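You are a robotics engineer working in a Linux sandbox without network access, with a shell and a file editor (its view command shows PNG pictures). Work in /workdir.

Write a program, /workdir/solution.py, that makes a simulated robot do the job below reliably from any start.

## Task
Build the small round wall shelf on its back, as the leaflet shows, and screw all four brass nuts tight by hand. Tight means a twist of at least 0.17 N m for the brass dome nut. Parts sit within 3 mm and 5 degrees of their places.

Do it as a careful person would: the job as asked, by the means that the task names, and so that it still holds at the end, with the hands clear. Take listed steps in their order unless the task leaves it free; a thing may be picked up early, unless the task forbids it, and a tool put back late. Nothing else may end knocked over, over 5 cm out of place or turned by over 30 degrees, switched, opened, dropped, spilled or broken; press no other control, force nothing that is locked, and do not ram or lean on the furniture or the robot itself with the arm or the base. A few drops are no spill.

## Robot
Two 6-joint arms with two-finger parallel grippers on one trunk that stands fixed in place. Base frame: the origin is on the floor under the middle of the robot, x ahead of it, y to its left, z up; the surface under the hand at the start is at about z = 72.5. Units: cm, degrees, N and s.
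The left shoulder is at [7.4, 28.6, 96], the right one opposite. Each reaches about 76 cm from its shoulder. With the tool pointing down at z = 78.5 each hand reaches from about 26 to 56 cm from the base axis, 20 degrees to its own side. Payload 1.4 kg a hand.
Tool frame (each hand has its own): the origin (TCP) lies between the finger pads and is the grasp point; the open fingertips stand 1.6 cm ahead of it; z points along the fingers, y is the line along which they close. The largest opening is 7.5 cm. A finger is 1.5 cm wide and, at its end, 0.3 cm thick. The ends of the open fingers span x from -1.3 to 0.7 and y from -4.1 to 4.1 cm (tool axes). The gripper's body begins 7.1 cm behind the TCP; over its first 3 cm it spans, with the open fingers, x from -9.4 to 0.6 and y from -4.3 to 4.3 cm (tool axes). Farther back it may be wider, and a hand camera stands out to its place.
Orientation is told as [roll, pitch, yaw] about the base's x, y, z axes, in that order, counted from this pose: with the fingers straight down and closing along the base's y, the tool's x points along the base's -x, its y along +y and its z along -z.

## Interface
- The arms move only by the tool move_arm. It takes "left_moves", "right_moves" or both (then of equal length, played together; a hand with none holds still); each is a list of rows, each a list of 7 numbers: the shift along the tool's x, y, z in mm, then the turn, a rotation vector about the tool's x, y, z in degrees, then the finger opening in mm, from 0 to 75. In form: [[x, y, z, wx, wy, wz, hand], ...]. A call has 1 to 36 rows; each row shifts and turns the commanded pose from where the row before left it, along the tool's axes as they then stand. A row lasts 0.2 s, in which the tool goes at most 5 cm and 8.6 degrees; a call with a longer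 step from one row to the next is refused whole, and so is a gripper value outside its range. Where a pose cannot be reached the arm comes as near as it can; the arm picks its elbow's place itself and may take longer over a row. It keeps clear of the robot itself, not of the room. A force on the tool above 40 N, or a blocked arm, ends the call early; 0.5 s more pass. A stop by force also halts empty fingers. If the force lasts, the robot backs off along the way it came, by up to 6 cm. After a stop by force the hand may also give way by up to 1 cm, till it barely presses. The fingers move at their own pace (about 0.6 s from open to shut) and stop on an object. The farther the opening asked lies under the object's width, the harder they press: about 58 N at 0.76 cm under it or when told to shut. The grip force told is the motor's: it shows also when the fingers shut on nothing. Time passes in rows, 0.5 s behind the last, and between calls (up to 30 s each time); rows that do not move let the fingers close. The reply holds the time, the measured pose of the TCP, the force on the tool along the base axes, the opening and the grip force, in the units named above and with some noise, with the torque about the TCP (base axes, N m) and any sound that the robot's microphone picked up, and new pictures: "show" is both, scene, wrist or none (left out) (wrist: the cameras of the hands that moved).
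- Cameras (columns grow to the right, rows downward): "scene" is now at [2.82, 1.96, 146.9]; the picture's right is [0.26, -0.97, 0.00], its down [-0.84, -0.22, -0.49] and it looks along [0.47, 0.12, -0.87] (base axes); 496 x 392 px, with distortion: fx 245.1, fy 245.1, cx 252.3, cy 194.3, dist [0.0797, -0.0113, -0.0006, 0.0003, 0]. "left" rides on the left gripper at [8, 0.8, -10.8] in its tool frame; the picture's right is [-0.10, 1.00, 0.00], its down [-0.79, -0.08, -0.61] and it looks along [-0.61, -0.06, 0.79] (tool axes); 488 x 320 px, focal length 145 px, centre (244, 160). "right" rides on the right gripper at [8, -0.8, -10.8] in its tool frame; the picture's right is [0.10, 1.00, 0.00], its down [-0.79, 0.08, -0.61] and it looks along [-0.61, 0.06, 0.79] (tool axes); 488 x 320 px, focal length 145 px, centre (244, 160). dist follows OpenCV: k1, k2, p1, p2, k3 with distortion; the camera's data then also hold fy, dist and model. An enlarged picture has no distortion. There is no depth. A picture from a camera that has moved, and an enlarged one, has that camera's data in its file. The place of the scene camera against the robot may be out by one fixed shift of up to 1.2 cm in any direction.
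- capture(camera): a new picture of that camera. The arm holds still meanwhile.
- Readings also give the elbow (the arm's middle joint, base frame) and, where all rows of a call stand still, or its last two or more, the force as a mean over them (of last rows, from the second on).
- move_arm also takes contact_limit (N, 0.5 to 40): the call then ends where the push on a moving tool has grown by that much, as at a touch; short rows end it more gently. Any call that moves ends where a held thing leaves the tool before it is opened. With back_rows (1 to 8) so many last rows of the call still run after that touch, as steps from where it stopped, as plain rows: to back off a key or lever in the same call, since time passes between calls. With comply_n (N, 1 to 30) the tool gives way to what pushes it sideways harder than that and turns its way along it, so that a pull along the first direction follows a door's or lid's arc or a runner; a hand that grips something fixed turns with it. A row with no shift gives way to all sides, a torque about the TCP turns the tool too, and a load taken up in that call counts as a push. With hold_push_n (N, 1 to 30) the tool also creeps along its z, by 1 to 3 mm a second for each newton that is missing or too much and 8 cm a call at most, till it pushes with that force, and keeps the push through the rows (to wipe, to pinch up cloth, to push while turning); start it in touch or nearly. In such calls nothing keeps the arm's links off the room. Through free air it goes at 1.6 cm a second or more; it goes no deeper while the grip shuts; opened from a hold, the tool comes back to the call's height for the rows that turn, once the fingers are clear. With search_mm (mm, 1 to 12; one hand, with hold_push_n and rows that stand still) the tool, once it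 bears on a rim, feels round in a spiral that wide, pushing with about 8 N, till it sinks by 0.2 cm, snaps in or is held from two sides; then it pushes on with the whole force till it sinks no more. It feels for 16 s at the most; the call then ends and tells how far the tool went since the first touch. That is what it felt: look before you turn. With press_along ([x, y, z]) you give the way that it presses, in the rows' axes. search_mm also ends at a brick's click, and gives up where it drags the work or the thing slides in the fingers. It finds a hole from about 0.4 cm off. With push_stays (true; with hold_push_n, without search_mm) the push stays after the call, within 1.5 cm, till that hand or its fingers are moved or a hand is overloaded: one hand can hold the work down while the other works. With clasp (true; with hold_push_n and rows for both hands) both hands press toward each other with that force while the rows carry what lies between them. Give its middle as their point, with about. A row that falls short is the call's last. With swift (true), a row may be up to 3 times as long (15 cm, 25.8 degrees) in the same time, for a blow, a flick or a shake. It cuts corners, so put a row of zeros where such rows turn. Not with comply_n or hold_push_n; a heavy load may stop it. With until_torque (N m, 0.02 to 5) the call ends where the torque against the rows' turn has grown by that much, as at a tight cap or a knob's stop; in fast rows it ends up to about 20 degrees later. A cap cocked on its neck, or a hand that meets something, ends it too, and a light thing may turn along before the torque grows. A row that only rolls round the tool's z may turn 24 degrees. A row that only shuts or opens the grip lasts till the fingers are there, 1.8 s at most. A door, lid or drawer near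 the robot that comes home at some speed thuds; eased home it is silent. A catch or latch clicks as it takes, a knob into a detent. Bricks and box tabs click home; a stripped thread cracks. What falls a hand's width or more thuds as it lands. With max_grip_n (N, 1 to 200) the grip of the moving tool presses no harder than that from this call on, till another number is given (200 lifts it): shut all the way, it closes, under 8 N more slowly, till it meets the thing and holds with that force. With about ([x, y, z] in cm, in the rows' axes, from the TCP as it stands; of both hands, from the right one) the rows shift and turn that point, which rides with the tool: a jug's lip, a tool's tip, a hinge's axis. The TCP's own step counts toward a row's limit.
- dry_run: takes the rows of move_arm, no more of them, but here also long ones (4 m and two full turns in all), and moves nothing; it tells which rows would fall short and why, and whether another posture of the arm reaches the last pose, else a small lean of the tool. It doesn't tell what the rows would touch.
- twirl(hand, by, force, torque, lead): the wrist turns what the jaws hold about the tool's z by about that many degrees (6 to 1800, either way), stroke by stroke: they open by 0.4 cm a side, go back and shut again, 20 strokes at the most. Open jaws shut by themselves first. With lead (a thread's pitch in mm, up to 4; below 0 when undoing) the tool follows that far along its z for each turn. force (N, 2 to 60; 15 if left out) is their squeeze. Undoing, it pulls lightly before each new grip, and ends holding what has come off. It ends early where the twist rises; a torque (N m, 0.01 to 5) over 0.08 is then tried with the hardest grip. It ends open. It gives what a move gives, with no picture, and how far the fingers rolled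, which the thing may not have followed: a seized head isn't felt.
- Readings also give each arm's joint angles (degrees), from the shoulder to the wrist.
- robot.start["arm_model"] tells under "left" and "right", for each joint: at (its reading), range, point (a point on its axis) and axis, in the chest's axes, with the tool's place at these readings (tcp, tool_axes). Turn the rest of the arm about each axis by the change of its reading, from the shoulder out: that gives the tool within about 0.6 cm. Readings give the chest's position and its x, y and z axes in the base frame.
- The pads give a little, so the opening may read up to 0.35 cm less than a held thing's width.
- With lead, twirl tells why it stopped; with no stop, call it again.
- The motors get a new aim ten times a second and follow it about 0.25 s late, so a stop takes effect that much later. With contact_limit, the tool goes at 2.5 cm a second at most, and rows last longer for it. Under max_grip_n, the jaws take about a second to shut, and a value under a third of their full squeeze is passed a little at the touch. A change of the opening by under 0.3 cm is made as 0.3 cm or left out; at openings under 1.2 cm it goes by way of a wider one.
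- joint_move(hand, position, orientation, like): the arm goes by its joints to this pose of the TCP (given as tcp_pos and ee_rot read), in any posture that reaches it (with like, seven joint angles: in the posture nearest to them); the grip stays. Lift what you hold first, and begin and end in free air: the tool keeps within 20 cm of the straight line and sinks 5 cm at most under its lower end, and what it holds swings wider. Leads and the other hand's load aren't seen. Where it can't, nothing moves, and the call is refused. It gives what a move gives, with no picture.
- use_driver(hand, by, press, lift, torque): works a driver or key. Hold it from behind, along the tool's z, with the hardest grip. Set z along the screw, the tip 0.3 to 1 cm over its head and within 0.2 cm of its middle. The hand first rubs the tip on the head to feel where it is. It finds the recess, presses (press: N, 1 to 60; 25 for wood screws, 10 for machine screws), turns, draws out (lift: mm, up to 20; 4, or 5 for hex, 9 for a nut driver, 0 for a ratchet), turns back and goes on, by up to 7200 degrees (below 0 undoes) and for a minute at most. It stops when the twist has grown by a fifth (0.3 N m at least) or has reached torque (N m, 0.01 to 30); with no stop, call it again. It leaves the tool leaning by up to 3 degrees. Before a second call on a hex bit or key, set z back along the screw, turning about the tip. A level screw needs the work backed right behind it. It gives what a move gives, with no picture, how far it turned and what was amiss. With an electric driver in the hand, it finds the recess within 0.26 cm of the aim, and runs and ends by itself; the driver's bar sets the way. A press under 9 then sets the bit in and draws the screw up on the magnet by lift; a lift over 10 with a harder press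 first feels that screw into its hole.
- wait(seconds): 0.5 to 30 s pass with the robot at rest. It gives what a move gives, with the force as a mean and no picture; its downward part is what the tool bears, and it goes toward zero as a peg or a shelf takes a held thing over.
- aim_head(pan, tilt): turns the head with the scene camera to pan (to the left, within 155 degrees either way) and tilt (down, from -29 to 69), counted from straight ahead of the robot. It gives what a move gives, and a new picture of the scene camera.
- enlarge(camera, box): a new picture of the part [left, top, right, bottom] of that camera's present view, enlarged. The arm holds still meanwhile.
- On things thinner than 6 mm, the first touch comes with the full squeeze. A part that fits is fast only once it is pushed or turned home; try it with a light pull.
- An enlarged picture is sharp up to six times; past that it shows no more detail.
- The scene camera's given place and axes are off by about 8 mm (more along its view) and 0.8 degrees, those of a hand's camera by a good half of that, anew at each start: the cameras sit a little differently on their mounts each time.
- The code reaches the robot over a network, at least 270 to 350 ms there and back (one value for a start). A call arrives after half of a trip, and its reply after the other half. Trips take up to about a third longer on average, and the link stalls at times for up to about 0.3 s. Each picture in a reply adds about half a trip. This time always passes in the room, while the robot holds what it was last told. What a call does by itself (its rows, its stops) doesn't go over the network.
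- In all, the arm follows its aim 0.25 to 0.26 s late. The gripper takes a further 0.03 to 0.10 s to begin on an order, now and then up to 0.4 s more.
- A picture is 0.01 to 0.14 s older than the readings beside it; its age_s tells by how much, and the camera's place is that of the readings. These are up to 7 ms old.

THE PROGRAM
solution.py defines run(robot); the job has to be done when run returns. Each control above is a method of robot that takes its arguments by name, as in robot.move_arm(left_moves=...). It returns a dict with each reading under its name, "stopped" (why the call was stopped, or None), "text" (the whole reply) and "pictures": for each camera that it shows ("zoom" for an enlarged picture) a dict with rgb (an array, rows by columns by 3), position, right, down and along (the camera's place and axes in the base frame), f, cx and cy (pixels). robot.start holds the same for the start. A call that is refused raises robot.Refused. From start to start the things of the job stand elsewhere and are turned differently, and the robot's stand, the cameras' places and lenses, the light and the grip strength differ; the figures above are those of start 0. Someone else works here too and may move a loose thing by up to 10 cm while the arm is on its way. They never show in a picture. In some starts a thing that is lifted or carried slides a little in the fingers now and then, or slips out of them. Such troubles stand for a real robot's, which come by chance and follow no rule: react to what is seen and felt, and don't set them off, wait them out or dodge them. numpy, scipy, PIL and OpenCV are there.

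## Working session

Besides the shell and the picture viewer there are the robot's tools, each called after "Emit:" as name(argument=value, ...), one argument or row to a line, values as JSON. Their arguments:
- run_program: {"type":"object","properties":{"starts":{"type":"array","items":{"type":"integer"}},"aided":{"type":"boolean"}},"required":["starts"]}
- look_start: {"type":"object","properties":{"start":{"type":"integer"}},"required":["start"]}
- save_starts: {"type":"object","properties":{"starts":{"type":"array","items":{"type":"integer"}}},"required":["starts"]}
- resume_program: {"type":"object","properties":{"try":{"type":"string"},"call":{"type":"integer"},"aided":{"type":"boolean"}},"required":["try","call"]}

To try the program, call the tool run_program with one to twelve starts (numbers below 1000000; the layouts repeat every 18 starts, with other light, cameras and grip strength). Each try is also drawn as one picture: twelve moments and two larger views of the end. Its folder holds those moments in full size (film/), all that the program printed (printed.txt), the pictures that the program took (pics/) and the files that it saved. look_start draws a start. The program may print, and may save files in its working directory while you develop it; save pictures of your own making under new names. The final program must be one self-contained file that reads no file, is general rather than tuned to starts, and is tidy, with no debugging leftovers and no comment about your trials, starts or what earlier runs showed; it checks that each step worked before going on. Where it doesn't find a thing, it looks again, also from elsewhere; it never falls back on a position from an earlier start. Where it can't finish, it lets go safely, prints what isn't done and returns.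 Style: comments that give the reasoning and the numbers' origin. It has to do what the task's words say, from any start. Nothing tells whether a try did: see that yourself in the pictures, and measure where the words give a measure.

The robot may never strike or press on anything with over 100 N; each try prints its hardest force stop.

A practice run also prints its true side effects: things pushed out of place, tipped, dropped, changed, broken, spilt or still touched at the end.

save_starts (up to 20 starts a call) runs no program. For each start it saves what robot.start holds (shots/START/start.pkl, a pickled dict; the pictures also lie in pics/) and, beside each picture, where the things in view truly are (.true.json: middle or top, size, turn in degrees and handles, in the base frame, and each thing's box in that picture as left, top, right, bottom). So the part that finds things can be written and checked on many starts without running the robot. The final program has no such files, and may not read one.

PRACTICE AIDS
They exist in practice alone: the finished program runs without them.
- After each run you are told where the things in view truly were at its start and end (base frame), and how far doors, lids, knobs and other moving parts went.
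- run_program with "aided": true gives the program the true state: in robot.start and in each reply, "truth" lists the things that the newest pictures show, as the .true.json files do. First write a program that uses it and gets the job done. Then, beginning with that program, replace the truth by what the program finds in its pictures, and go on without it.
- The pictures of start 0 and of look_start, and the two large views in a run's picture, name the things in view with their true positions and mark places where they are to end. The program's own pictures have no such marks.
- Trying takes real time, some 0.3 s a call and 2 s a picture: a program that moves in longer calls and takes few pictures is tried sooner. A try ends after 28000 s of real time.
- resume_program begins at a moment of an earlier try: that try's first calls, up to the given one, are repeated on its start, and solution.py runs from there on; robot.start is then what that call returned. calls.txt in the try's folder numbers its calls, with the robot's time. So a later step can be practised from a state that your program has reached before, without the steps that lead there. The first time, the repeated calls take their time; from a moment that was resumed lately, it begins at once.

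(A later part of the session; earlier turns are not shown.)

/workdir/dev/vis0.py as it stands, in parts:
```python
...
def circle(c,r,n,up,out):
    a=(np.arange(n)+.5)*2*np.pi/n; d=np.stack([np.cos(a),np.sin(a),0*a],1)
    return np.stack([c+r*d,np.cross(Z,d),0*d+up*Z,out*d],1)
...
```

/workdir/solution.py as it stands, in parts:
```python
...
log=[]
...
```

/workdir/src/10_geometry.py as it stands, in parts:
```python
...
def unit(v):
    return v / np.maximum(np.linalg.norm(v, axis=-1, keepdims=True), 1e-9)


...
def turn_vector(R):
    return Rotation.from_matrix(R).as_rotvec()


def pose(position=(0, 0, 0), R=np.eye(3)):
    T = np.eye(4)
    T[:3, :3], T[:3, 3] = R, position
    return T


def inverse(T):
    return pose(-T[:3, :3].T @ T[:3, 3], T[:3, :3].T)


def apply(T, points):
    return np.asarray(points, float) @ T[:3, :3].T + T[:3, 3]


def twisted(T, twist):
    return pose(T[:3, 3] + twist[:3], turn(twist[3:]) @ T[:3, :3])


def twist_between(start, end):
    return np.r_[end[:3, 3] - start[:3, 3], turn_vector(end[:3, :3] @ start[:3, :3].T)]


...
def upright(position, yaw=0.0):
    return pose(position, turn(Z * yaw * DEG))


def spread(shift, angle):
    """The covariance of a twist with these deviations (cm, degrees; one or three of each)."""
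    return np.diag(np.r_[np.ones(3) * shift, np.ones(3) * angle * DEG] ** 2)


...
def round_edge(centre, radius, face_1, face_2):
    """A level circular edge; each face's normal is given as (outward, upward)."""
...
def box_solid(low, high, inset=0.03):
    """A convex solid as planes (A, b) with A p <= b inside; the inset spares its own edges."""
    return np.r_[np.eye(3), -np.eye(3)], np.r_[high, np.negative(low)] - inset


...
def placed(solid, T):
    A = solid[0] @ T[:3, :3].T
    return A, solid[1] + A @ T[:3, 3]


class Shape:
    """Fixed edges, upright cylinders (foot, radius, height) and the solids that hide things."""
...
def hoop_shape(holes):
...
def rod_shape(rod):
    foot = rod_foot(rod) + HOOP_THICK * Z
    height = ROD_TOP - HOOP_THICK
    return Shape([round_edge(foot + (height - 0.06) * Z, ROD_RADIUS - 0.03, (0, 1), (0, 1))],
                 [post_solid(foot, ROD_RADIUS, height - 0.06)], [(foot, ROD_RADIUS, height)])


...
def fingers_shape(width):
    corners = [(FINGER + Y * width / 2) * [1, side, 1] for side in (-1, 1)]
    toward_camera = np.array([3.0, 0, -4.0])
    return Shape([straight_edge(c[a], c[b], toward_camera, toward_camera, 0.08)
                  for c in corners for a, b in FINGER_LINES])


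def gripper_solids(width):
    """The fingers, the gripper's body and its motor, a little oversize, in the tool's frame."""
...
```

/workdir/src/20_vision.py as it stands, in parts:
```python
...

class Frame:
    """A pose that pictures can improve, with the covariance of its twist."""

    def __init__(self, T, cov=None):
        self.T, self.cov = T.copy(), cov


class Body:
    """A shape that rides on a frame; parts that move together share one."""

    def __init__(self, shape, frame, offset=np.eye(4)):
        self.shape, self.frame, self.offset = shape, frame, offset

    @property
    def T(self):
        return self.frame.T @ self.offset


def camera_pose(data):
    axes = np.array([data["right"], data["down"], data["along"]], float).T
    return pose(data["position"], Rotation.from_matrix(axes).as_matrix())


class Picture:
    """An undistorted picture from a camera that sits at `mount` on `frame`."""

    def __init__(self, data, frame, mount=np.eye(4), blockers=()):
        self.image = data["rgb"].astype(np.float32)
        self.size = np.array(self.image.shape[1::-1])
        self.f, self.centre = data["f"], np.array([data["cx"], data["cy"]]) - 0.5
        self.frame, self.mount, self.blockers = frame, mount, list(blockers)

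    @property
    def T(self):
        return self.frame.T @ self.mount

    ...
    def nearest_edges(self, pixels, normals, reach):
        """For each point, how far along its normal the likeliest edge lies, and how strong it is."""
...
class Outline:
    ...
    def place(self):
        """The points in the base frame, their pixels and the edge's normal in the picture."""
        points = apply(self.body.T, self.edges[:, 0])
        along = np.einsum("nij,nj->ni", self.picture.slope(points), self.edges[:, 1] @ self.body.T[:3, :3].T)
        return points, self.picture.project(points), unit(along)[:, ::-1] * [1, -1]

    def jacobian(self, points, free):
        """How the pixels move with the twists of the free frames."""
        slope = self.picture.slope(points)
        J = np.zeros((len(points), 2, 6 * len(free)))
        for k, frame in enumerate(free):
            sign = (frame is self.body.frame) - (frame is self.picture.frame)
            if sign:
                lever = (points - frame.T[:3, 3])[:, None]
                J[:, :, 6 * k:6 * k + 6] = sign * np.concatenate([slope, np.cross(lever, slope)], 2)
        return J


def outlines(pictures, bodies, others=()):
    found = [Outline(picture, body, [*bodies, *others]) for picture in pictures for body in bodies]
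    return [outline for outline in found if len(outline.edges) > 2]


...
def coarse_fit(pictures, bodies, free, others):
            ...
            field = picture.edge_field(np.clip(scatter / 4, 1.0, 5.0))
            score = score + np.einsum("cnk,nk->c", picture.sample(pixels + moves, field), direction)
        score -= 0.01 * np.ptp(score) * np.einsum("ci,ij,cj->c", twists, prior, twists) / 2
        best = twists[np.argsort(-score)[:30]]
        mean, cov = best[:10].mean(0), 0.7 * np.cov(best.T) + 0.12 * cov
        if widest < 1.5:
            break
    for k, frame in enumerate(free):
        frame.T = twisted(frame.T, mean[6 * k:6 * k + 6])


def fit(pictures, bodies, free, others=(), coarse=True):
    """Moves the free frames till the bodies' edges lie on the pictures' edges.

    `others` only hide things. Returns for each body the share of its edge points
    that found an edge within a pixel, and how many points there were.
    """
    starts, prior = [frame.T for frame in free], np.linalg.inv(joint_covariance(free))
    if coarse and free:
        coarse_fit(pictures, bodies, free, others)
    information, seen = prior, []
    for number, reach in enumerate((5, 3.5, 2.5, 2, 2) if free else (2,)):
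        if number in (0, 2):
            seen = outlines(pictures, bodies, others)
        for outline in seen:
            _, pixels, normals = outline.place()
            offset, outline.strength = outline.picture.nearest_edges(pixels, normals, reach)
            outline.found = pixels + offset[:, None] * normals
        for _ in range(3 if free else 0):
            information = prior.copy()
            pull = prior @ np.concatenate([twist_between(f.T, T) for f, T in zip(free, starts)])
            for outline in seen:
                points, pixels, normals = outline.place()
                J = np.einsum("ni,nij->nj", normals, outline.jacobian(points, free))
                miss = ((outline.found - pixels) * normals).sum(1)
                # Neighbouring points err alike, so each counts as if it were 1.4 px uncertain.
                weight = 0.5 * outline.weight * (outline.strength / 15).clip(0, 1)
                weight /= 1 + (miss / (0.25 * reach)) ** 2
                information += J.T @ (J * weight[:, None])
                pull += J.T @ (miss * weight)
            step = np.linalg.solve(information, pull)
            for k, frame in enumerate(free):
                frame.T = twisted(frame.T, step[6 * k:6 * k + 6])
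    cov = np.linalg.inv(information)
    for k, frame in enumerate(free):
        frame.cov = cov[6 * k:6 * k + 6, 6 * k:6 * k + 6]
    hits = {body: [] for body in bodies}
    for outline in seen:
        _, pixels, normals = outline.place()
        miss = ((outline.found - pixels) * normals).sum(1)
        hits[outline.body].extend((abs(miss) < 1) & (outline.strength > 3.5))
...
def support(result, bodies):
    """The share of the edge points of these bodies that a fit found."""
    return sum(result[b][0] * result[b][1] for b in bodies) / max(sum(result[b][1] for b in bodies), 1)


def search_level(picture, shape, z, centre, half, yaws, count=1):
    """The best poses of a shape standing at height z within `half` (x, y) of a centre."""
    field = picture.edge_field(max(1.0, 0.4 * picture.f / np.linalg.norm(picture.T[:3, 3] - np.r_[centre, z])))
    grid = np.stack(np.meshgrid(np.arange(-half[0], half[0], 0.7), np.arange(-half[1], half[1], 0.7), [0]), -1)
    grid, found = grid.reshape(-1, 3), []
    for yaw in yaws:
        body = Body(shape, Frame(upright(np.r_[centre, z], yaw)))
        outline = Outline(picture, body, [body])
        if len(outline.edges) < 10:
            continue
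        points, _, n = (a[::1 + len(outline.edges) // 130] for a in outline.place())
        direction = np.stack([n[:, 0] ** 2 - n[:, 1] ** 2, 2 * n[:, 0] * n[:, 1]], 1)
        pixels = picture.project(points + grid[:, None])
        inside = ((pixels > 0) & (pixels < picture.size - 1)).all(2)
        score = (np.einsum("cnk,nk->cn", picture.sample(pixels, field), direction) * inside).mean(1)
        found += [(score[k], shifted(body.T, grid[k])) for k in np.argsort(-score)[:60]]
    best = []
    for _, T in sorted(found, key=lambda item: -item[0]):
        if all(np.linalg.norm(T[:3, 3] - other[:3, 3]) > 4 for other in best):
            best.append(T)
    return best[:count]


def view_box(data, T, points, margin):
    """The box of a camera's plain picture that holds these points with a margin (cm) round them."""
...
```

View /workdir/dev/m.png

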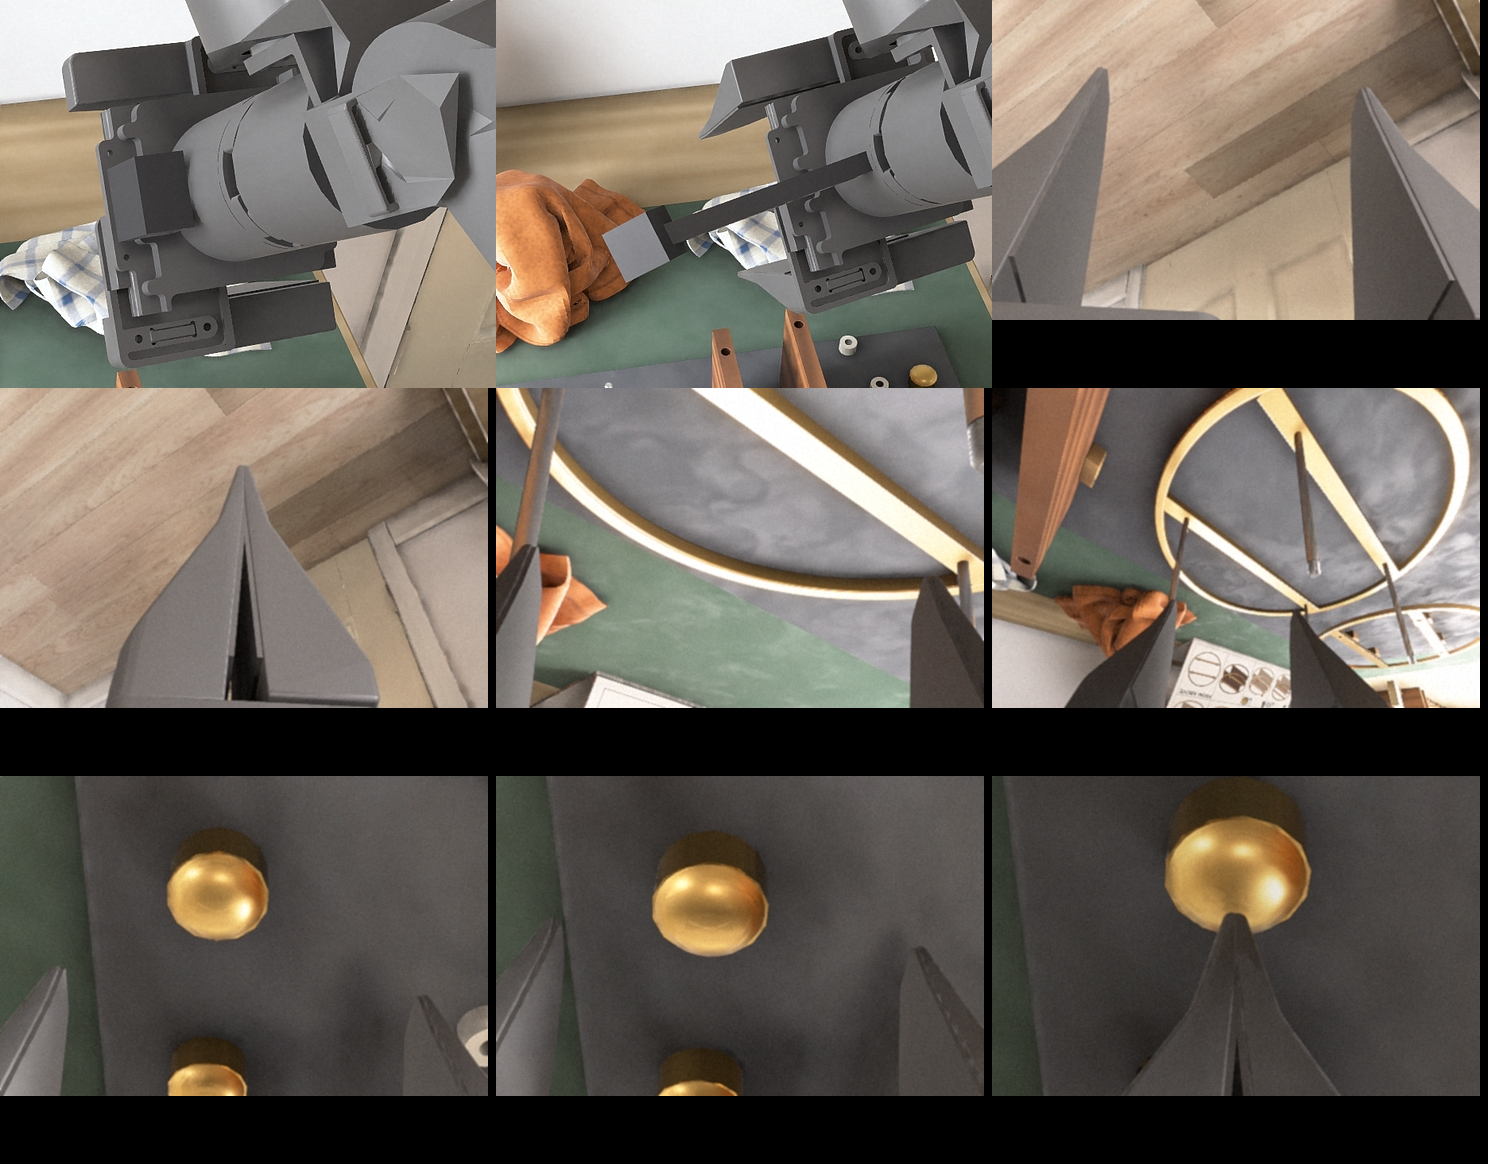

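View /workdir/dev/m2.png

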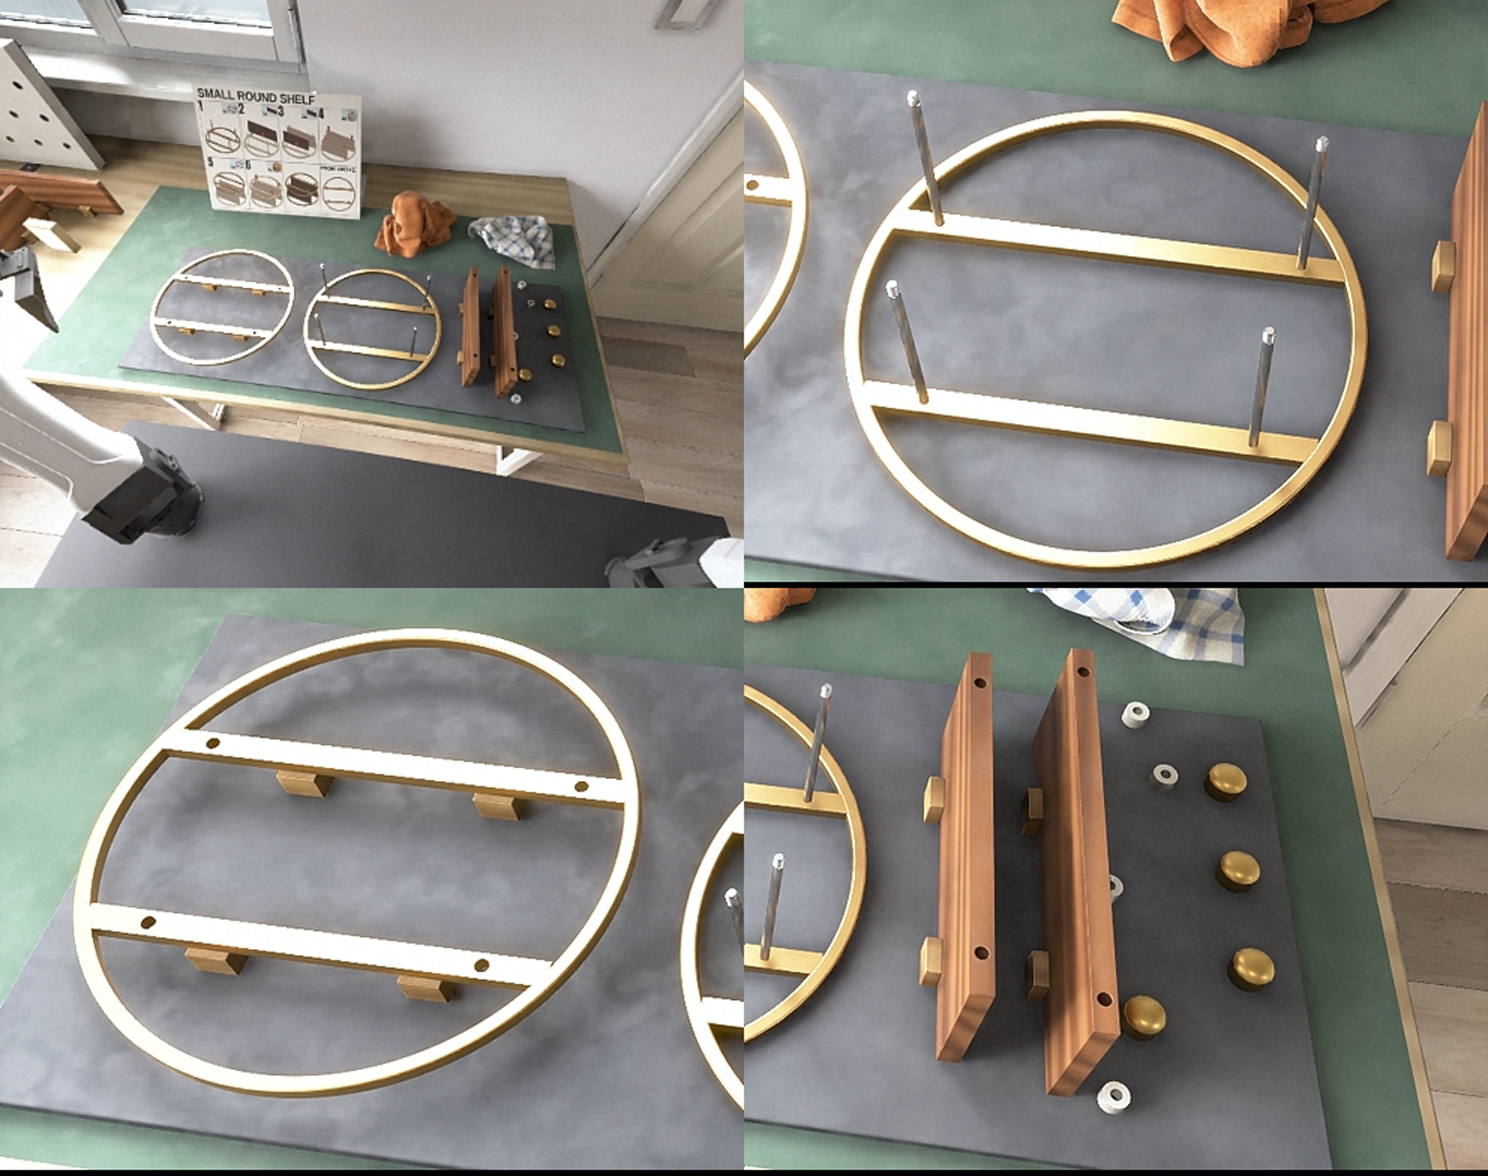

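```bash
cd /workdir; python3 dev/cal3.py; df -h /workdir | tail -1; python3 - <<'E'
import pickle,numpy as np
for i in range(18):
    s=pickle.load(open(f'shots/{i}/start.pkl','rb'))
    print(i,s['chest position'],s['left_tcp_pos'],s['left_ee_rot'],s['right_tcp_pos'],s['right_ee_rot'],s['head pan, tilt'],s['pictures']['scene']['position'],s['pictures']['scene']['f'],s['left_width'])
E
```

```text
 [1.39 2.35 1.51 0.39 0.28 0.21]
g [1.31 2.39 1.42 0.37 0.18 0.21]
e [1.18 1.8  1.38 0.35 0.25 0.16]
ge [1.11 1.81 1.33 0.34 0.2  0.16]
[[-0.27  0.81 -0.82  0.97  0.23  0.05]
 [ 0.26  0.03 -1.27 -0.79  0.46  0.01]
 [ 0.   -0.06  0.17  0.86  0.4  -0.06]
 [-1.77 -0.09 -0.06 -0.21 -0.53 -0.04]]
ges [1.28 1.26 1.27 0.35 0.18 0.19]
[[ 0.45  1.04 -0.96  0.89 -0.3   0.05]
 [ 0.34 -0.03 -0.89 -0.75  0.45  0.01]
 [ 0.   -0.14  0.75  0.9   0.28 -0.05]
 [-1.32 -0.1  -0.12 -0.22 -0.38  0.01]
 [-1.04  0.43 -1.19  0.39  0.79 -0.  ]
 [-0.49 -0.27 -0.88 -0.09  0.2  -0.  ]]
ges2 [1.26 1.27 1.27 0.35 0.18 0.17]
geb [0.7  0.76 0.59 0.25 0.19 0.07]
gesb [0.71 0.67 0.59 0.24 0.18 0.08]
[[ 0.68  0.28 -0.4   0.44 -0.29  0.36]
 [ 0.32 -0.01 -0.32 -0.71  0.22  0.07]
 [ 0.   -0.12  0.46  1.01  0.   -0.03]
 [-1.24 -0.11 -0.02 -0.16 -0.4  -0.06]
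 [-0.78  0.63 -0.73  0.81  0.34  0.01]
 [-0.67  0.3  -0.22  0.51  0.4  -0.04]
 [ 3.43 -1.03 -0.18 -1.98 -5.51  0.04]]
/dev/vda        252G  1.5G   80G   2% /
0 [-0.01, 0.02, 96.01] [27.07, 3.8, 95.35] [0.3, -0.6, -0.8] [30.93, -24.47, 95.29] [0.7, -0.2, 0.4] [14.8, 60.8] [  2.82   1.96 146.9 ] 245.1 7.49
1 [0.0, -0.0, 96.0] [26.78, 5.59, 95.41] [0.3, -0.6, -0.7] [25.5, -58.77, 95.34] [-0.6, -0.3, -0.9] [1.0, 67.1] [2.0800e+00 1.1000e-01 1.4611e+02] 189.1 7.5
2 [0.01, -0.01, 95.99] [27.1, 4.03, 95.37] [0.3, -0.6, -0.8] [25.84, -58.39, 95.39] [-0.7, -0.5, -0.9] [9.7, 63.1] [  2.61   1.23 146.6 ] 206.4 7.49
3 [-0.01, 0.01, 96.0] [27.02, 1.37, 97.72] [-1.0, 0.0, -1.0] [28.35, -27.85, 95.24] [-0.7, -0.1, 0.3] [10.6, 64.4] [  2.39   1.31 146.43] 238.9 7.49
4 [0.0, -0.0, 96.01] [26.56, 5.06, 97.86] [-0.9, 0.2, -0.8] [27.3, -19.08, 101.62] [0.7, 0.6, 0.2] [18.6, 68.8] [  1.48   2.04 145.92] 224.5 7.5
5 [-0.01, 0.0, 96.01] [26.74, 5.6, 95.45] [0.0, -0.6, -0.9] [35.64, -27.73, 95.37] [0.9, -0.3, 0.3] [15.5, 64.0] [  2.33   1.91 146.49] 247.0 7.5
6 [0.01, -0.01, 96.0] [31.54, 10.39, 95.4] [-0.7, 0.0, -0.7] [31.06, -24.32, 100.3] [0.4, 0.1, 0.5] [15.4, 61.9] [  2.63   2.   146.75] 239.2 7.49
7 [-0.01, 0.0, 95.99] [27.18, 1.88, 95.56] [-0.3, -0.6, -0.9] [34.38, -28.75, 97.74] [0.9, 0.1, 0.4] [17.6, 68.8] [  1.51   1.94 145.92] 215.4 7.49
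8 [0.01, 0.02, 95.99] [27.06, 4.08, 95.47] [-0.3, -0.6, -1.0] [32.28, -28.11, 101.44] [0.7, -0.3, 1.2] [10.0, 63.7] [  2.52   1.26 146.52] 248.2 7.49
9 [0.0, 0.01, 96.01] [26.7, 5.28, 100.06] [-0.3, 0.0, -0.8] [25.35, -58.68, 95.56] [-0.4, -0.7, -0.8] [18.1, 68.4] [  1.54   2.01 145.96] 189.6 7.5
10 [-0.0, 0.01, 96.01] [27.19, 2.94, 95.47] [0.1, -0.9, -0.9] [31.94, -23.3, 95.27] [0.4, -0.2, 0.4] [14.9, 68.3] [  1.67   1.66 145.98] 237.6 7.52
11 [-0.01, 0.0, 95.99] [27.22, 0.13, 95.61] [-0.7, -0.3, -0.7] [26.51, -36.81, 95.24] [0.8, -0.4, 1.1] [4.0, 65.6] [  2.31   0.49 146.3 ] 188.4 7.49
12 [-0.01, -0.0, 96.0] [27.24, 2.83, 95.56] [-0.2, -0.9, -0.9] [34.26, -26.78, 98.26] [0.8, -0.1, 0.4] [16.8, 67.4] [  1.75   1.92 146.08] 246.3 7.49
13 [-0.01, 0.0, 95.98] [26.76, 4.09, 97.88] [-0.7, 0.1, -0.8] [30.37, -25.63, 101.09] [-0.7, -0.1, 0.6] [10.6, 58.6] [  3.25   1.48 147.2 ] 213.2 7.51
14 [0.0, 0.01, 96.0] [27.22, -0.5, 95.66] [-0.2, -0.6, -1.0] [30.3, -34.17, 95.24] [0.7, 0.0, 1.3] [1.4, 59.9] [  3.2    0.19 147.02] 205.3 7.5
15 [0.0, 0.0, 95.99] [27.29, 1.33, 95.54] [-0.2, -0.7, -0.9] [32.22, -35.51, 95.32] [0.2, -0.1, 1.2] [10.6, 68.8] [  1.69   1.18 145.92] 183.0 7.49
16 [0.01, 0.01, 96.0] [26.41, 5.76, 95.57] [-1.0, 0.2, -0.7] [31.96, -23.13, 100.34] [0.9, 0.0, 0.4] [25.9, 67.5] [  1.35   2.89 146.07] 204.9 7.5
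17 [-0.01, -0.02, 96.0] [27.07, 3.79, 95.55] [0.1, -0.9, -0.9] [31.46, -23.86, 95.32] [0.7, -0.2, 0.4] [13.2, 61.4] [  2.77   1.73 146.82] 209.8 7.51
```

```bash
cd /workdir; python3 - <<'E'
s=open('src/20_vision.py').read()
a=s.index('class Frame:'); b=s.index('def camera_pose')
s=s[:a]+'''class Frame:
    """A pose that pictures can improve, and the shape that sits there, if any.

    It rides on `parent`; `cov` is the covariance of its twist along the parent's axes.
    """

    def __init__(self, local, cov=None, parent=None, shape=None):
        self.local, self.cov, self.parent, self.shape = local, cov, parent, shape

    @property
    def T(self):
        return self.local if self.parent is None else self.parent.T @ self.local

    def rides_on(self, frame):
        return self is frame or (self.parent is not None and self.parent.rides_on(frame))

    def attach(self, parent, cov):
        """From now on it rides on another frame (or none), from where it is."""
        T = self.T
        self.local, self.cov, self.parent = T if parent is None else inverse(parent.T) @ T, cov, parent


'''+s[b:]
s=s.replace('''    """An undistorted picture from a camera that sits at `mount` on `frame`."""

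    def __init__(self, data, frame, mount=np.eye(4), blockers=()):''','''    """An undistorted picture; `blockers` are the robot's parts that hide things in it."""

    def __init__(self, data, camera, blockers=()):''')
s=s.replace("self.frame, self.mount, self.blockers = frame, mount, list(blockers)","self.camera, self.blockers = camera, list(blockers)")
s=s.replace("return self.frame.T @ self.mount","return self.camera.T")
s=s.replace('''            sign = (frame is self.body.frame) - (frame is self.picture.frame)
            if sign:
                lever = (points - frame.T[:3, 3])[:, None]
                J[:, :, 6 * k:6 * k + 6] = sign * np.concatenate([slope, np.cross(lever, slope)], 2)''','''            sign = self.body.rides_on(frame) - self.picture.camera.rides_on(frame)
            if sign:
                axes = sign * (np.eye(3) if frame.parent is None else frame.parent.T[:3, :3])
                lever = (points - frame.T[:3, 3])[:, None]
                J[:, :, 6 * k:6 * k + 6] = np.concatenate([slope @ axes, np.cross(lever, slope) @ axes], 2)''')
s=s.replace("frame.T = twisted(frame.T, mean[6 * k:6 * k + 6])","frame.local = twisted(frame.local, mean[6 * k:6 * k + 6])")
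s=s.replace("frame.T = twisted(frame.T, step[6 * k:6 * k + 6])","frame.local = twisted(frame.local, step[6 * k:6 * k + 6])")
s=s.replace("starts, prior = [frame.T for frame in free]","starts, prior = [frame.local for frame in free]")
s=s.replace("twist_between(f.T, T) for f, T","twist_between(f.local, T) for f, T")
s=s.replace("body = Body(shape, Frame(upright(np.r_[centre, z], yaw)))","body = Frame(upright(np.r_[centre, z], yaw), shape=shape)")
open('src/20_vision.py','w').write(s)
E
cat > src/30_arm.py <<'E'


# ---------------------------------------------------------------- the arms
# Each joint is a spring between its command and its reading, with dry friction. All
# figures are per joint, shoulder to wrist, from watching the joints follow commands.

STIFFNESS = np.array([80, 80, 80, 5.2, 5.2, 5.2]) * DEG     # N m a degree
DEAD_BAND = np.array([0.4, 1.5, 0.95, 0.75, 0.65, 0.68])    # degrees that a moving joint trails
PULSE_FLOOR = np.array([0.9, 2.9, 1.85, 1.25, 1.1, 1.2])    # a one-row pulse under this moves nothing
PULSE_GAIN = np.array([0.4, 0.9, 0.9, 0.4, 0.4, 0.4])       # degrees moved for each degree beyond it
WIND_UP = np.array([0.68, 0.14, 0.14, 0.13, 0.15, 0.07])    # share of the lag that the link trails its motor
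FINE_STEP = np.array([0.12, 0.06, 0.2, 1.0, 1.0, 1.0])      # the wrist moves finely, the big joints in jumps
ELBOW_STRAIGHT = 13.8
ROW_SHIFT, ROW_TURN = 4.8, 8.3      # just under the limits for a row


def joint_turns(axes, degrees):
    return Rotation.from_rotvec(axes * (degrees * DEG)[:, None]).as_matrix()


class Arm:
    """One arm: its kinematics, what the pictures taught about its errors, and its moves."""

    JOINTS = [0, 1, 3, 4, 5, 6]     # the readings list a seventh joint, which is locked

    def __init__(self, robot, side):
        self.robot, self.side = robot, side
        start = robot.start
        model, chest = start["arm_model"][side], np.array(start["chest position"])
        self.at, self.limits = np.array(model["at"])[self.JOINTS], np.array(model["range"])[self.JOINTS]
        self.points, self.axes = np.array(model["point"])[self.JOINTS] + chest, unit(np.array(model["axis"])[self.JOINTS])
        self.home = pose(model["tcp"] + chest, Rotation.from_matrix(np.transpose(model["tool_axes"])).as_matrix())
        self.opening, self.load = 7.5, None             # load: (weight in N, its middle in the tool's frame)
        self.bias = np.zeros(6)                         # the middle of each dead band, as found
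        self.band, self.floor = DEAD_BAND.copy(), np.tile(PULSE_FLOOR, (2, 1))
        self.q = self.command = self.at
        count = self.error_terms(self.at).shape[1]
        self.error, self.error_cov = np.zeros(count), np.eye(count)
        self.tool = Frame(self.home)
        self.read(start)
        self.view = start["pictures"][side]
        mount = inverse(self.read_pose(start)) @ camera_pose(self.view)
        self.camera = Frame(mount, spread(0.45, 0.6), self.tool)

    # ---- kinematics

    def chain(self, q):
        """The tool's pose at these joint readings, with a point on each joint's axis and the axis."""
        R, shift, points, axes = np.eye(3), np.zeros(3), [], []
        for point, axis, step in zip(self.points, self.axes, joint_turns(self.axes, q - self.at)):
            points.append(R @ point + shift)
            axes.append(R @ axis)
            R, shift = R @ step, shift + R @ (point - step @ point)
        return pose(shift, R) @ self.home, np.array(points), np.array(axes)

    def jacobian(self, q, at=None):
        """The twist at a point (the TCP if none is given) for a degree of each joint."""
        T, points, axes = self.chain(q)
        return np.r_[np.cross(axes, (T[:3, 3] if at is None else at) - points).T, axes.T] * DEG

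    def load_torque(self, q):
        if self.load is None:
            return np.zeros(6)
        weight, middle = self.load
        return self.jacobian(q, apply(self.chain(q)[0], middle))[2] / DEG / 100 * weight

    def error_terms(self, q):
        """The ways in which the true tool may differ from the read one, each scaled to its usual size."""
        T, points, axes = self.chain(q)
        J, R = self.jacobian(q), T[:3, :3]
        # Masses (kg) of elbow, wrist and hand, and how many joints carry each.
        masses = ((points[2], 1.0, 2), (points[3], 1.0, 3), (apply(T, [-4, 0, -10]), 0.8, 6))
        torque = self.load_torque(q) + sum(
            0.1 * mass * np.cross(axes, at - points)[:, 2] * (np.arange(6) < joints) for at, mass, joints in masses)
        base = np.block([[np.eye(3), np.cross(np.eye(3), T[:3, 3] - points[0]).T * DEG], [0 * R, np.eye(3) * DEG]])
        return np.hstack([
            J * 0.12,                                               # what holds only near this posture
            J * 1.5,                                                # zero errors
            J * torque * [0, 0.15, 0.3, 0.8, 0.8, 0.5],             # sag
            J * np.sin(q * DEG) * 0.8, J * np.cos(q * DEG) * 0.8,   # errors that vary round the turn
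            np.block([[R * 0.25, 0 * R], [0 * R, R * 0.6 * DEG]]),  # the gripper's seat
            base * [0.9, 0.9, 0.5, 0.6, 0.6, 0.8]])                 # the arm's stand, as the head sees it

    def predict(self, q):
        """Where the tool truly is at these readings, as far as is known."""
        return twisted(self.chain(q)[0], self.error_terms(q) @ self.error)

    def solve(self, T, seed=None):
        """The readings that put the tool at T, or None if it cannot get there with some room to spare."""
        if seed is None:
            to_goal = T[:3, 3] - 20 * T[:3, 2] - self.points[0]
            seed = np.array([np.arctan2(to_goal[1], to_goal[0]) / DEG * self.axes[0, 2], 30, 75, 55, 90, 0])
        low, high = self.limits[:, 0] + 3, self.limits[:, 1] - 3
        low[2] = ELBOW_STRAIGHT + 12
        q, scale = np.clip(seed, low, high), np.array([1, 1, 1, 20, 20, 20])
        for count in range(30):
            if count % 4 == 0:
                offset = self.error_terms(q) @ self.error
            miss = twist_between(twisted(self.chain(q)[0], offset), T) * scale
            if np.linalg.norm(miss) < 0.01 and count % 4 == 0:
                return q
            J = self.jacobian(q) * scale[:, None]
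            step = np.linalg.solve(J.T @ J + 2e-5 * np.eye(6), J.T @ miss)
            q = np.clip(q + step / max(1, abs(step).max() / 20), low, high)
        return None

    # ---- readings

    def read_pose(self, reply):
        R = Rotation.from_euler("xyz", reply[self.side + "_ee_rot"], degrees=True).as_matrix()
        return pose(reply[self.side + "_tcp_pos"], R @ FINGERS_DOWN)

    def read(self, reply):
        # The angles come in tenths of a degree; the pose, in tenths of a millimetre, sharpens them.
        q = np.array(reply[self.side + "_joint angles"])[self.JOINTS]
        scale = 1 / np.array([0.012, 0.012, 0.012, 0.04 * DEG, 0.04 * DEG, 0.04 * DEG])
        miss = twist_between(self.chain(q)[0], self.read_pose(reply))
        q = q + np.linalg.lstsq(np.r_[self.jacobian(q) * scale[:, None], np.eye(6) / 0.04],
                                np.r_[miss * scale, np.zeros(6)], rcond=None)[0]
        # What was learnt about this one posture fades as the joints move on.
        moved = np.linalg.norm(q - self.q)
        keep = np.ones(len(self.error))
        keep[:6] = np.exp(-moved / 30 - 0.04 * min(moved / 0.1, 1))
        self.error = self.error * keep
        self.error_cov = self.error_cov * np.outer(keep, keep) + np.diag(1 - keep ** 2)
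        self.q, self.width = q, reply[self.side + "_width"]
        self.moment = np.array(reply[self.side + "_moment"])
        self.update_tool()

    def update_tool(self):
        terms = self.error_terms(self.q)
        self.tool.local = self.predict(self.q)
        self.tool.cov = terms @ self.error_cov @ terms.T

    def learn(self):
        """Takes a fit of the tool's frame into the error model (a Kalman update)."""
        terms = self.error_terms(self.q)
        expected = terms @ self.error_cov @ terms.T
        gain = self.error_cov @ terms.T @ np.linalg.inv(expected)
        self.error = self.error + gain @ (twist_between(self.chain(self.q)[0], self.tool.local) - terms @ self.error)
        self.error_cov = self.error_cov - gain @ (expected - self.tool.cov) @ gain.T

    def solids(self):
        """The arm's links and gripper, a little oversize."""
        _, points, _ = self.chain(self.q)
        joints = [*points[1:4], apply(self.tool.T, [-4.4, 0, -12])]
        solids = [placed(solid, self.tool.T) for solid in gripper_solids(self.width)]
        for a, b in zip(joints, joints[1:]):
            along = unit(b - a)
            across = unit(np.cross(along, [0.1, 1, 0.1]))
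            box = box_solid([-5, -5, -5], [5, 5, np.linalg.norm(b - a) + 3])
            solids.append(placed(box, pose(a, np.transpose([np.cross(across, along), across, along]))))
        return solids

    # ---- moves

    def resting(self, q):
        """The command under which the joints rest at q in the middle of their dead bands."""
        return q + self.bias + self.load_torque(q) / STIFFNESS

    def play(self, commands, **options):
        """Sends joint commands as rows, one each, or more where a step is too long for one."""
        rows, T = [], self.chain(self.command)[0]
        for command in commands:
            command = np.clip(command, self.limits[:, 0] + 0.3, self.limits[:, 1] - 0.3)
            step = twist_between(T, self.chain(command)[0])
            count = 1 + int(1.02 * max(np.linalg.norm(step[:3]) / ROW_SHIFT, np.linalg.norm(step[3:]) / DEG / ROW_TURN))
            for between in np.linspace(self.command, command, count + 1)[1:]:
                following = self.chain(between)[0]
                local = inverse(T) @ following
                rows.append([*(local[:3, 3] * 10).tolist(), *(turn_vector(local[:3, :3]) / DEG).tolist(), self.opening * 10])
                T = following
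            self.command = command
        for first in range(0, len(rows), 36):
            reply = self.robot.move_arm(**{self.side + "_moves": rows[first:first + 36]}, **options)
            self.read(reply)
            if reply["stopped"] or "out of reach" in reply["text"]:
                self.lost_command()
                return False
        return True

    def lost_command(self):
        """After a stop the robot commands about the pose that it reads; the bias takes up the rest."""
        self.command = self.q

    def jump(self, q):
        """Goes to a posture through free air. The goal is absolute, so the command is known afterwards."""
        T = self.chain(q)[0]
        angles = Rotation.from_matrix(T[:3, :3] @ FINGERS_DOWN).as_euler("xyz", degrees=True)
        reply = self.robot.joint_move(hand=self.side, position=T[:3, 3].tolist(), orientation=angles.tolist(),
                                      like=np.insert(q, 2, 0).tolist())
        self.command = q
        self.read(reply)

    def follow(self, path, free=True, **options):
        """Runs through postures, one a row, leading each joint by its friction, and comes to rest.

        In `free` air, whatever a joint falls short by is taken into its bias.
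        """
        path = np.array([self.q, *path])
        ahead = path[np.minimum(np.arange(1, len(path)) + 1, len(path) - 1)] - path[:-1]
        way = np.where(abs(ahead) > 0.02, np.sign(ahead), 0) * (np.ptp(path, axis=0) > 0.15)
        commands = [self.resting(q) + self.band * w for q, w in zip(path[1:], way)]
        done = self.play(commands + commands[-1:] * 3 + [self.resting(path[-1])], **options)
        if done and free:
            steady = abs(path[-1] - path[max(0, len(path) - 7)]) > 1.5
            self.bias += 0.5 * steady * np.clip(path[-1] - self.q, -1.5, 1.5)
        return done

    def ramp(self, start, end, speed=3.0):
        """Postures from one to another, about `speed` cm or twice as many degrees a row, easing in at the end."""
        step = twist_between(self.chain(start)[0], self.chain(end)[0])
        length = max(np.linalg.norm(step[:3]), np.linalg.norm(step[3:]) / DEG / 2, abs(end - start).max() / 2)
        count = int(length / speed) + 2
        shares = np.r_[np.arange(1, count - 1), count - 1.3, count - 1] / (count - 1)
        return [start + share * (end - start) for share in shares]

    def line(self, T, speed=1.5, start=None):
        """Postures along a straight line of the tool to T, as far as it is in reach."""
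        q = self.q if start is None else start
        begin, path = self.predict(q), []
        step = twist_between(begin, T)
        count = 1 + int(max(np.linalg.norm(step[:3]), np.linalg.norm(step[3:]) / DEG / 2) / speed)
        for k in range(1, count + 1):
            q = self.solve(twisted(begin, step * k / count), q)
            if q is None:
                break
            path.append(q)
        return path, len(path) == count

    def pulse(self, step):
        """Moves joints by fractions of a degree: a command held would stick, then slip too far."""
        before, side = self.q, (step > 0).astype(int)
        active = abs(step) > 0.035
        floor = self.floor[side, np.arange(6)]
        kick = np.sign(step) * active * (floor + abs(step) / PULSE_GAIN)
        self.play([self.resting(before), self.resting(before) + kick, self.resting(before + step * active)])
        moved = (self.q - before) * np.sign(step)
        change = np.where(moved > 0.03, 0.6 * (abs(step) - moved) / PULSE_GAIN, 0.12 * PULSE_FLOOR)
        self.floor[side, np.arange(6)] = np.clip(floor + active * change.clip(-0.6, 0.6), 0.4 * PULSE_FLOOR, 2.2 * PULSE_FLOOR)

    def set_opening(self, opening, rows=4, **options):
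        self.opening = opening
        return self.play([self.command] * rows, **options)
E
```

```text
(no output)
```

```bash
cd /workdir; cat > src/40_cell.py <<'E'


# ---------------------------------------------------------------- knowing where things are

BOARD_Z = TABLE_Z + BOARD_THICK
HEAD_PAN, HEAD_TILT = 6, 56         # takes in all of the table that the arms can reach
PARKED = np.array([-57.7, 19, 82, 77, 90, -17])     # either arm, out to its side and out of the head's view
WORK_CENTRE, WORK_HALF = (44, 10), (27, 55)         # that part of the table


def part_corners(body):
    return apply(body.T, body.shape.edges[::5, 0])


class Cell:
    """The robot, its cameras and the things on the table."""

    def __init__(self, robot):
        self.robot = robot
        self.left, self.right = Arm(robot, "left"), Arm(robot, "right")
        self.arms = (self.left, self.right)
        self.things = []

    def add(self, shape, T, cov=None, parent=None):
        self.things.append(Frame(T, cov, parent, shape))
        return self.things[-1]

    def photo(self, arm=None, points=None, margin=2.0):
        """A picture by an arm's camera, or the head's, enlarged to these points."""
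        view, camera = (self.head_view, self.head) if arm is None else (arm.view, arm.camera)
        box = [0, 0, *view["rgb"].shape[1::-1]] if points is None else view_box(view, camera.T, points, margin)
        data = self.robot.enlarge(camera="scene" if arm is None else arm.side, box=box)["pictures"]["zoom"]
        blockers = [solid for other in self.arms if other is not arm for solid in other.solids()]
        if arm is not None:
            blockers += [placed(solid, arm.tool.T) for solid in gripper_solids(arm.width)]
        return Picture(data, camera, blockers)

    def park(self, arm):
        arm.follow(arm.ramp(arm.q, PARKED, 4.0))
        arm.jump(PARKED)

    def calibrate_camera(self, arm):
        """Finds how the hand's camera sits, from the outline of the fingers at two openings."""
        pictures, fingers = [], []
        for opening in (7.0, 1.5):
            arm.set_opening(opening)
            fingers.append(Frame(np.eye(4), parent=arm.tool, shape=fingers_shape(arm.width)))
            pictures.append(self.photo(arm, part_corners(fingers[-1]), 1.0))
            pictures[-1].blockers, pictures[-1].only = [], fingers[-1]
        result = fit(pictures, fingers, [arm.camera])
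        return support(result, fingers)

    def find_hoops(self, wide):
        ring = Shape([round_edge(HOOP_THICK * Z, radius, (0, 1), (0, 1)) for radius in (RING_INNER, RING_OUTER)])
        found = []
        for T in search_level(wide, ring, BOARD_Z, WORK_CENTRE, WORK_HALF, [0], 2):
            picture = self.photo(points=apply(T, [[x, y, z] for x in (-16, 16) for y in (-16, 16) for z in (0, 8)]), margin=1)
            T, = search_level(picture, hoop_shape(False), BOARD_Z, T[:2, 3], (1.5, 1.5), range(-180, 180, 4))
            hoop = Frame(T, spread([0.6, 0.6, 1.2], [0.7, 0.7, 2]), shape=hoop_shape(False))
            fit([picture], [hoop], [hoop])
            rods = [Frame(np.eye(4), parent=hoop, shape=rod_shape(rod)) for rod in RODS]
            hoop.cov = spread([0.1, 0.1, 0.3], [0.5, 0.5, 0.2])
            found.append((support(fit([picture], [hoop, *rods], [hoop]), rods), hoop.T, picture))
        return sorted(found, key=lambda item: -item[0])

    def survey(self):
        self.head_view = self.robot.aim_head(pan=HEAD_PAN, tilt=HEAD_TILT)["pictures"]["scene"]
        self.head = Frame(camera_pose(self.head_view), spread(1.2, 0.9))
        wide = self.photo()
        (rods_seen, back, back_picture), (_, front, front_picture) = self.find_hoops(wide)
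        print(rods_seen, _, back[:3, 3], front[:3, 3])
        for dy in (-24, -36):
            self.photo(points=apply(back, [[x, y + dy, z] for x in (-18, 18) for y in (-7, 7) for z in (0, 8)]), margin=1)
E
python3 - <<'E'
s=open('/workdir/src/20_vision.py').read()
s=s.replace("self.camera, self.blockers = camera, list(blockers)","self.camera, self.blockers, self.only = camera, list(blockers), None")
s=s.replace("for picture in pictures for body in bodies]\n    return [outline","for picture in pictures for body in bodies\n             if picture.only in (None, body)]\n    return [outline")
open('/workdir/src/20_vision.py','w').write(s)
E
cat > dev/harness.py <<'E'


# ======== DEV HARNESS
import pickle as _pk, time as _time, io as _io, os as _os, traceback as _tb, base64 as _b64, zlib as _zl
np.set_printoptions(precision=2, suppress=True, linewidth=200)
class _P(_pk.Pickler):
    def persistent_id(s, o):
        if isinstance(o, _Robot): return 'robot'
        if isinstance(o, type) and globals().get(o.__name__) is o and o.__module__ == Frame.__module__: return 'class:' + o.__name__
    def reducer_override(s, o):
        if type(o).__module__ == Frame.__module__ and not isinstance(o, type) and hasattr(o, '__dict__') and not callable(o):
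            d = dict(o.__dict__)
            if isinstance(o, Picture): d['image'] = cv2.imencode('.png', o.image.astype(np.uint8))[1]
            return object.__new__, (type(o),), d
        return NotImplemented
class _U(_pk.Unpickler):
    robot = None
    def persistent_load(s, k): return s.robot if k == 'robot' else globals()[k[6:]]
def _dumps(o):
    b = _io.BytesIO(); _P(b, 4).dump(o); return b.getvalue()
def _loads(b, robot=None):
    u = _U(_io.BytesIO(b)); u.robot = robot; return u.load()
def _thaw(p):
    if p.image.ndim < 3: p.image = cv2.imdecode(p.image, 1).astype(np.float32)
    return p
def _overlay(pictures, bodies, others, before=None):
    ims = []
    for p in pictures:
        im = cv2.resize(p.image.astype(np.uint8)[..., ::-1], None, fx=2, fy=2, interpolation=cv2.INTER_CUBIC)
        for o in outlines([p], bodies, others):
            _, px, n = o.place(); off, st = p.nearest_edges(px, n, 2)
            for u, d, s in zip(px, off, st):
                cv2.circle(im, (int(round((u[0] * 2 + .5) * 4)), int(round((u[1] * 2 + .5) * 4))), 4, (0, 255, 0) if abs(d) < 1 and s > 3.5 else (0, 0, 255), -1, cv2.LINE_AA, 2)
        ims.append(np.pad(im, ((0, 784 - im.shape[0]), (0, 0), (0, 0))))
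    return np.hstack(ims)
class _Robot:
    def __init__(s, r, calls=0):
        s.r = r; s.start = r.start; s.Refused = r.Refused; s.calls = calls; s.t = r.start.get('t', 0); s.truth = r.start.get('truth'); s.log = open('calls.log', 'a'); s.last = r.start
    def __getattr__(s, k):
        f = getattr(s.r, k)
        def g(**a):
            s.calls += 1; r = f(**a); s.t = r.get('t', s.t)
            if 't' in r: s.last = r
            if r.get('truth'): s.truth = r['truth']
            s.log.write('#%d %s %s\n%s\n' % (s.calls, k, {x: (len(v) if 'moves' in x else v) for x, v in a.items()}, r['text'])); s.log.flush()
            return r
        return g
_R = None; _nfit = [0]; _fit = fit; _SAVE = True
def note(*a):
    with open('notes.txt', 'a') as f: print('[%d %.0fs]' % (_R.calls, _R.t) if _R else '', *a, file=f)
def fit(pictures, bodies, free, others=(), coarse=True):
    if not _SAVE: return _fit(pictures, bodies, free, others, coarse)
    _nfit[0] += 1; name = 'fit%04d_%03d' % (_R.calls if _R else 0, _nfit[0])
    open(name + '.pkl', 'wb').write(_dumps((pictures, bodies, free, list(others), coarse)))
    before = [f.local for f in free]; t = _time.process_time()
    r = _fit(pictures, bodies, free, others, coarse)
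    note(name, '%.1fs' % (_time.process_time() - t), ' '.join('%.2f/%d' % r[b] for b in bodies if r[b][1]), '|', *[twist_between(b, f.local) / [1, 1, 1, DEG, DEG, DEG] for b, f in zip(before, free)][:3])
    cv2.imwrite(name + '.jpg', _overlay(pictures, bodies, others), [1, 85])
    return r
_photo = Cell.photo
def _photo2(self, *a, **k):
    p = _photo(self, *a, **k); open('pic%04d.pkl' % _R.calls, 'wb').write(_dumps(p)); return p
Cell.photo = _photo2
def checkpoint(job, name):
    open('ck%04d.pkl' % _R.calls, 'wb').write(_dumps((job, _R.calls))); note('CHECKPOINT', name)
def truth(word):
    t = _R.truth or []
    return [(x['centre'], x['yaw'], x['tilt']) for x in (t['things'] if isinstance(t, dict) else t) if word in x['name']]
_CK = None
def run(robot):
    global _R
    _R = _Robot(robot); job = None
    if _CK:
        job, _R.calls = _loads(_zl.decompress(_b64.b64decode(_CK)), _R)
    try: dev_run(_R, job)
    except Exception: print(_tb.format_exc()); note(_tb.format_exc())
E
cat > dev/build.py <<'E'
"""build.py [script.py [checkpoint.pkl]] : dev build;  build.py final : the clean program"""
import sys,glob,base64,zlib,re
src=''.join(open(f).read() for f in sorted(glob.glob('/workdir/src/*.py')))
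if sys.argv[1]=='final':
    src=''.join(l for l in src.splitlines(True) if not l.rstrip().endswith('#D'))
else:
    src+=open('/workdir/dev/harness.py').read()+open(sys.argv[1]).read()
    if len(sys.argv)>2: src+='\n_CK=%r\n'%base64.b64encode(zlib.compress(open(sys.argv[2],'rb').read())).decode()
compile(src,'solution.py','exec');open('/workdir/solution.py','w').write(src)
E
cat > dev/lib.py <<'E'
import glob,sys,os
exec(''.join(open(f).read() for f in sorted(glob.glob('/workdir/src/*.py')))+open('/workdir/dev/harness.py').read())
_SAVE=False
def note(*a): print(*a)
def load(f):
    o=_loads(open(f,'rb').read())
    if isinstance(o,Picture): _thaw(o)
    elif 'fit' in os.path.basename(f): [_thaw(p) for p in o[0]]
    return o
E
cat > dev/s1.py <<'E'
def dev_run(robot, job):
    print('read', _os.path.exists('/workdir/dev/lib.py'), _time.time())
    c = Cell(robot)
    for a in c.arms:
        a.follow(a.ramp(a.q, PARKED, 4.0)); note(a.side, a.q - PARKED, a.bias)
        a.jump(PARKED); note(a.side, a.q - PARKED); a.bias[:] = 0
        for s in (1, -1):
            g = PARKED + s * np.array([4, 4, 4, 4, 4, 4]); a.follow(a.ramp(a.q, g)); note(s, a.q - g, a.bias)
        note('cal', c.calibrate_camera(a))
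    c.survey()
    print(_time.time())
E
python3 dev/build.py dev/s1.py
```

```text
(no output)
```

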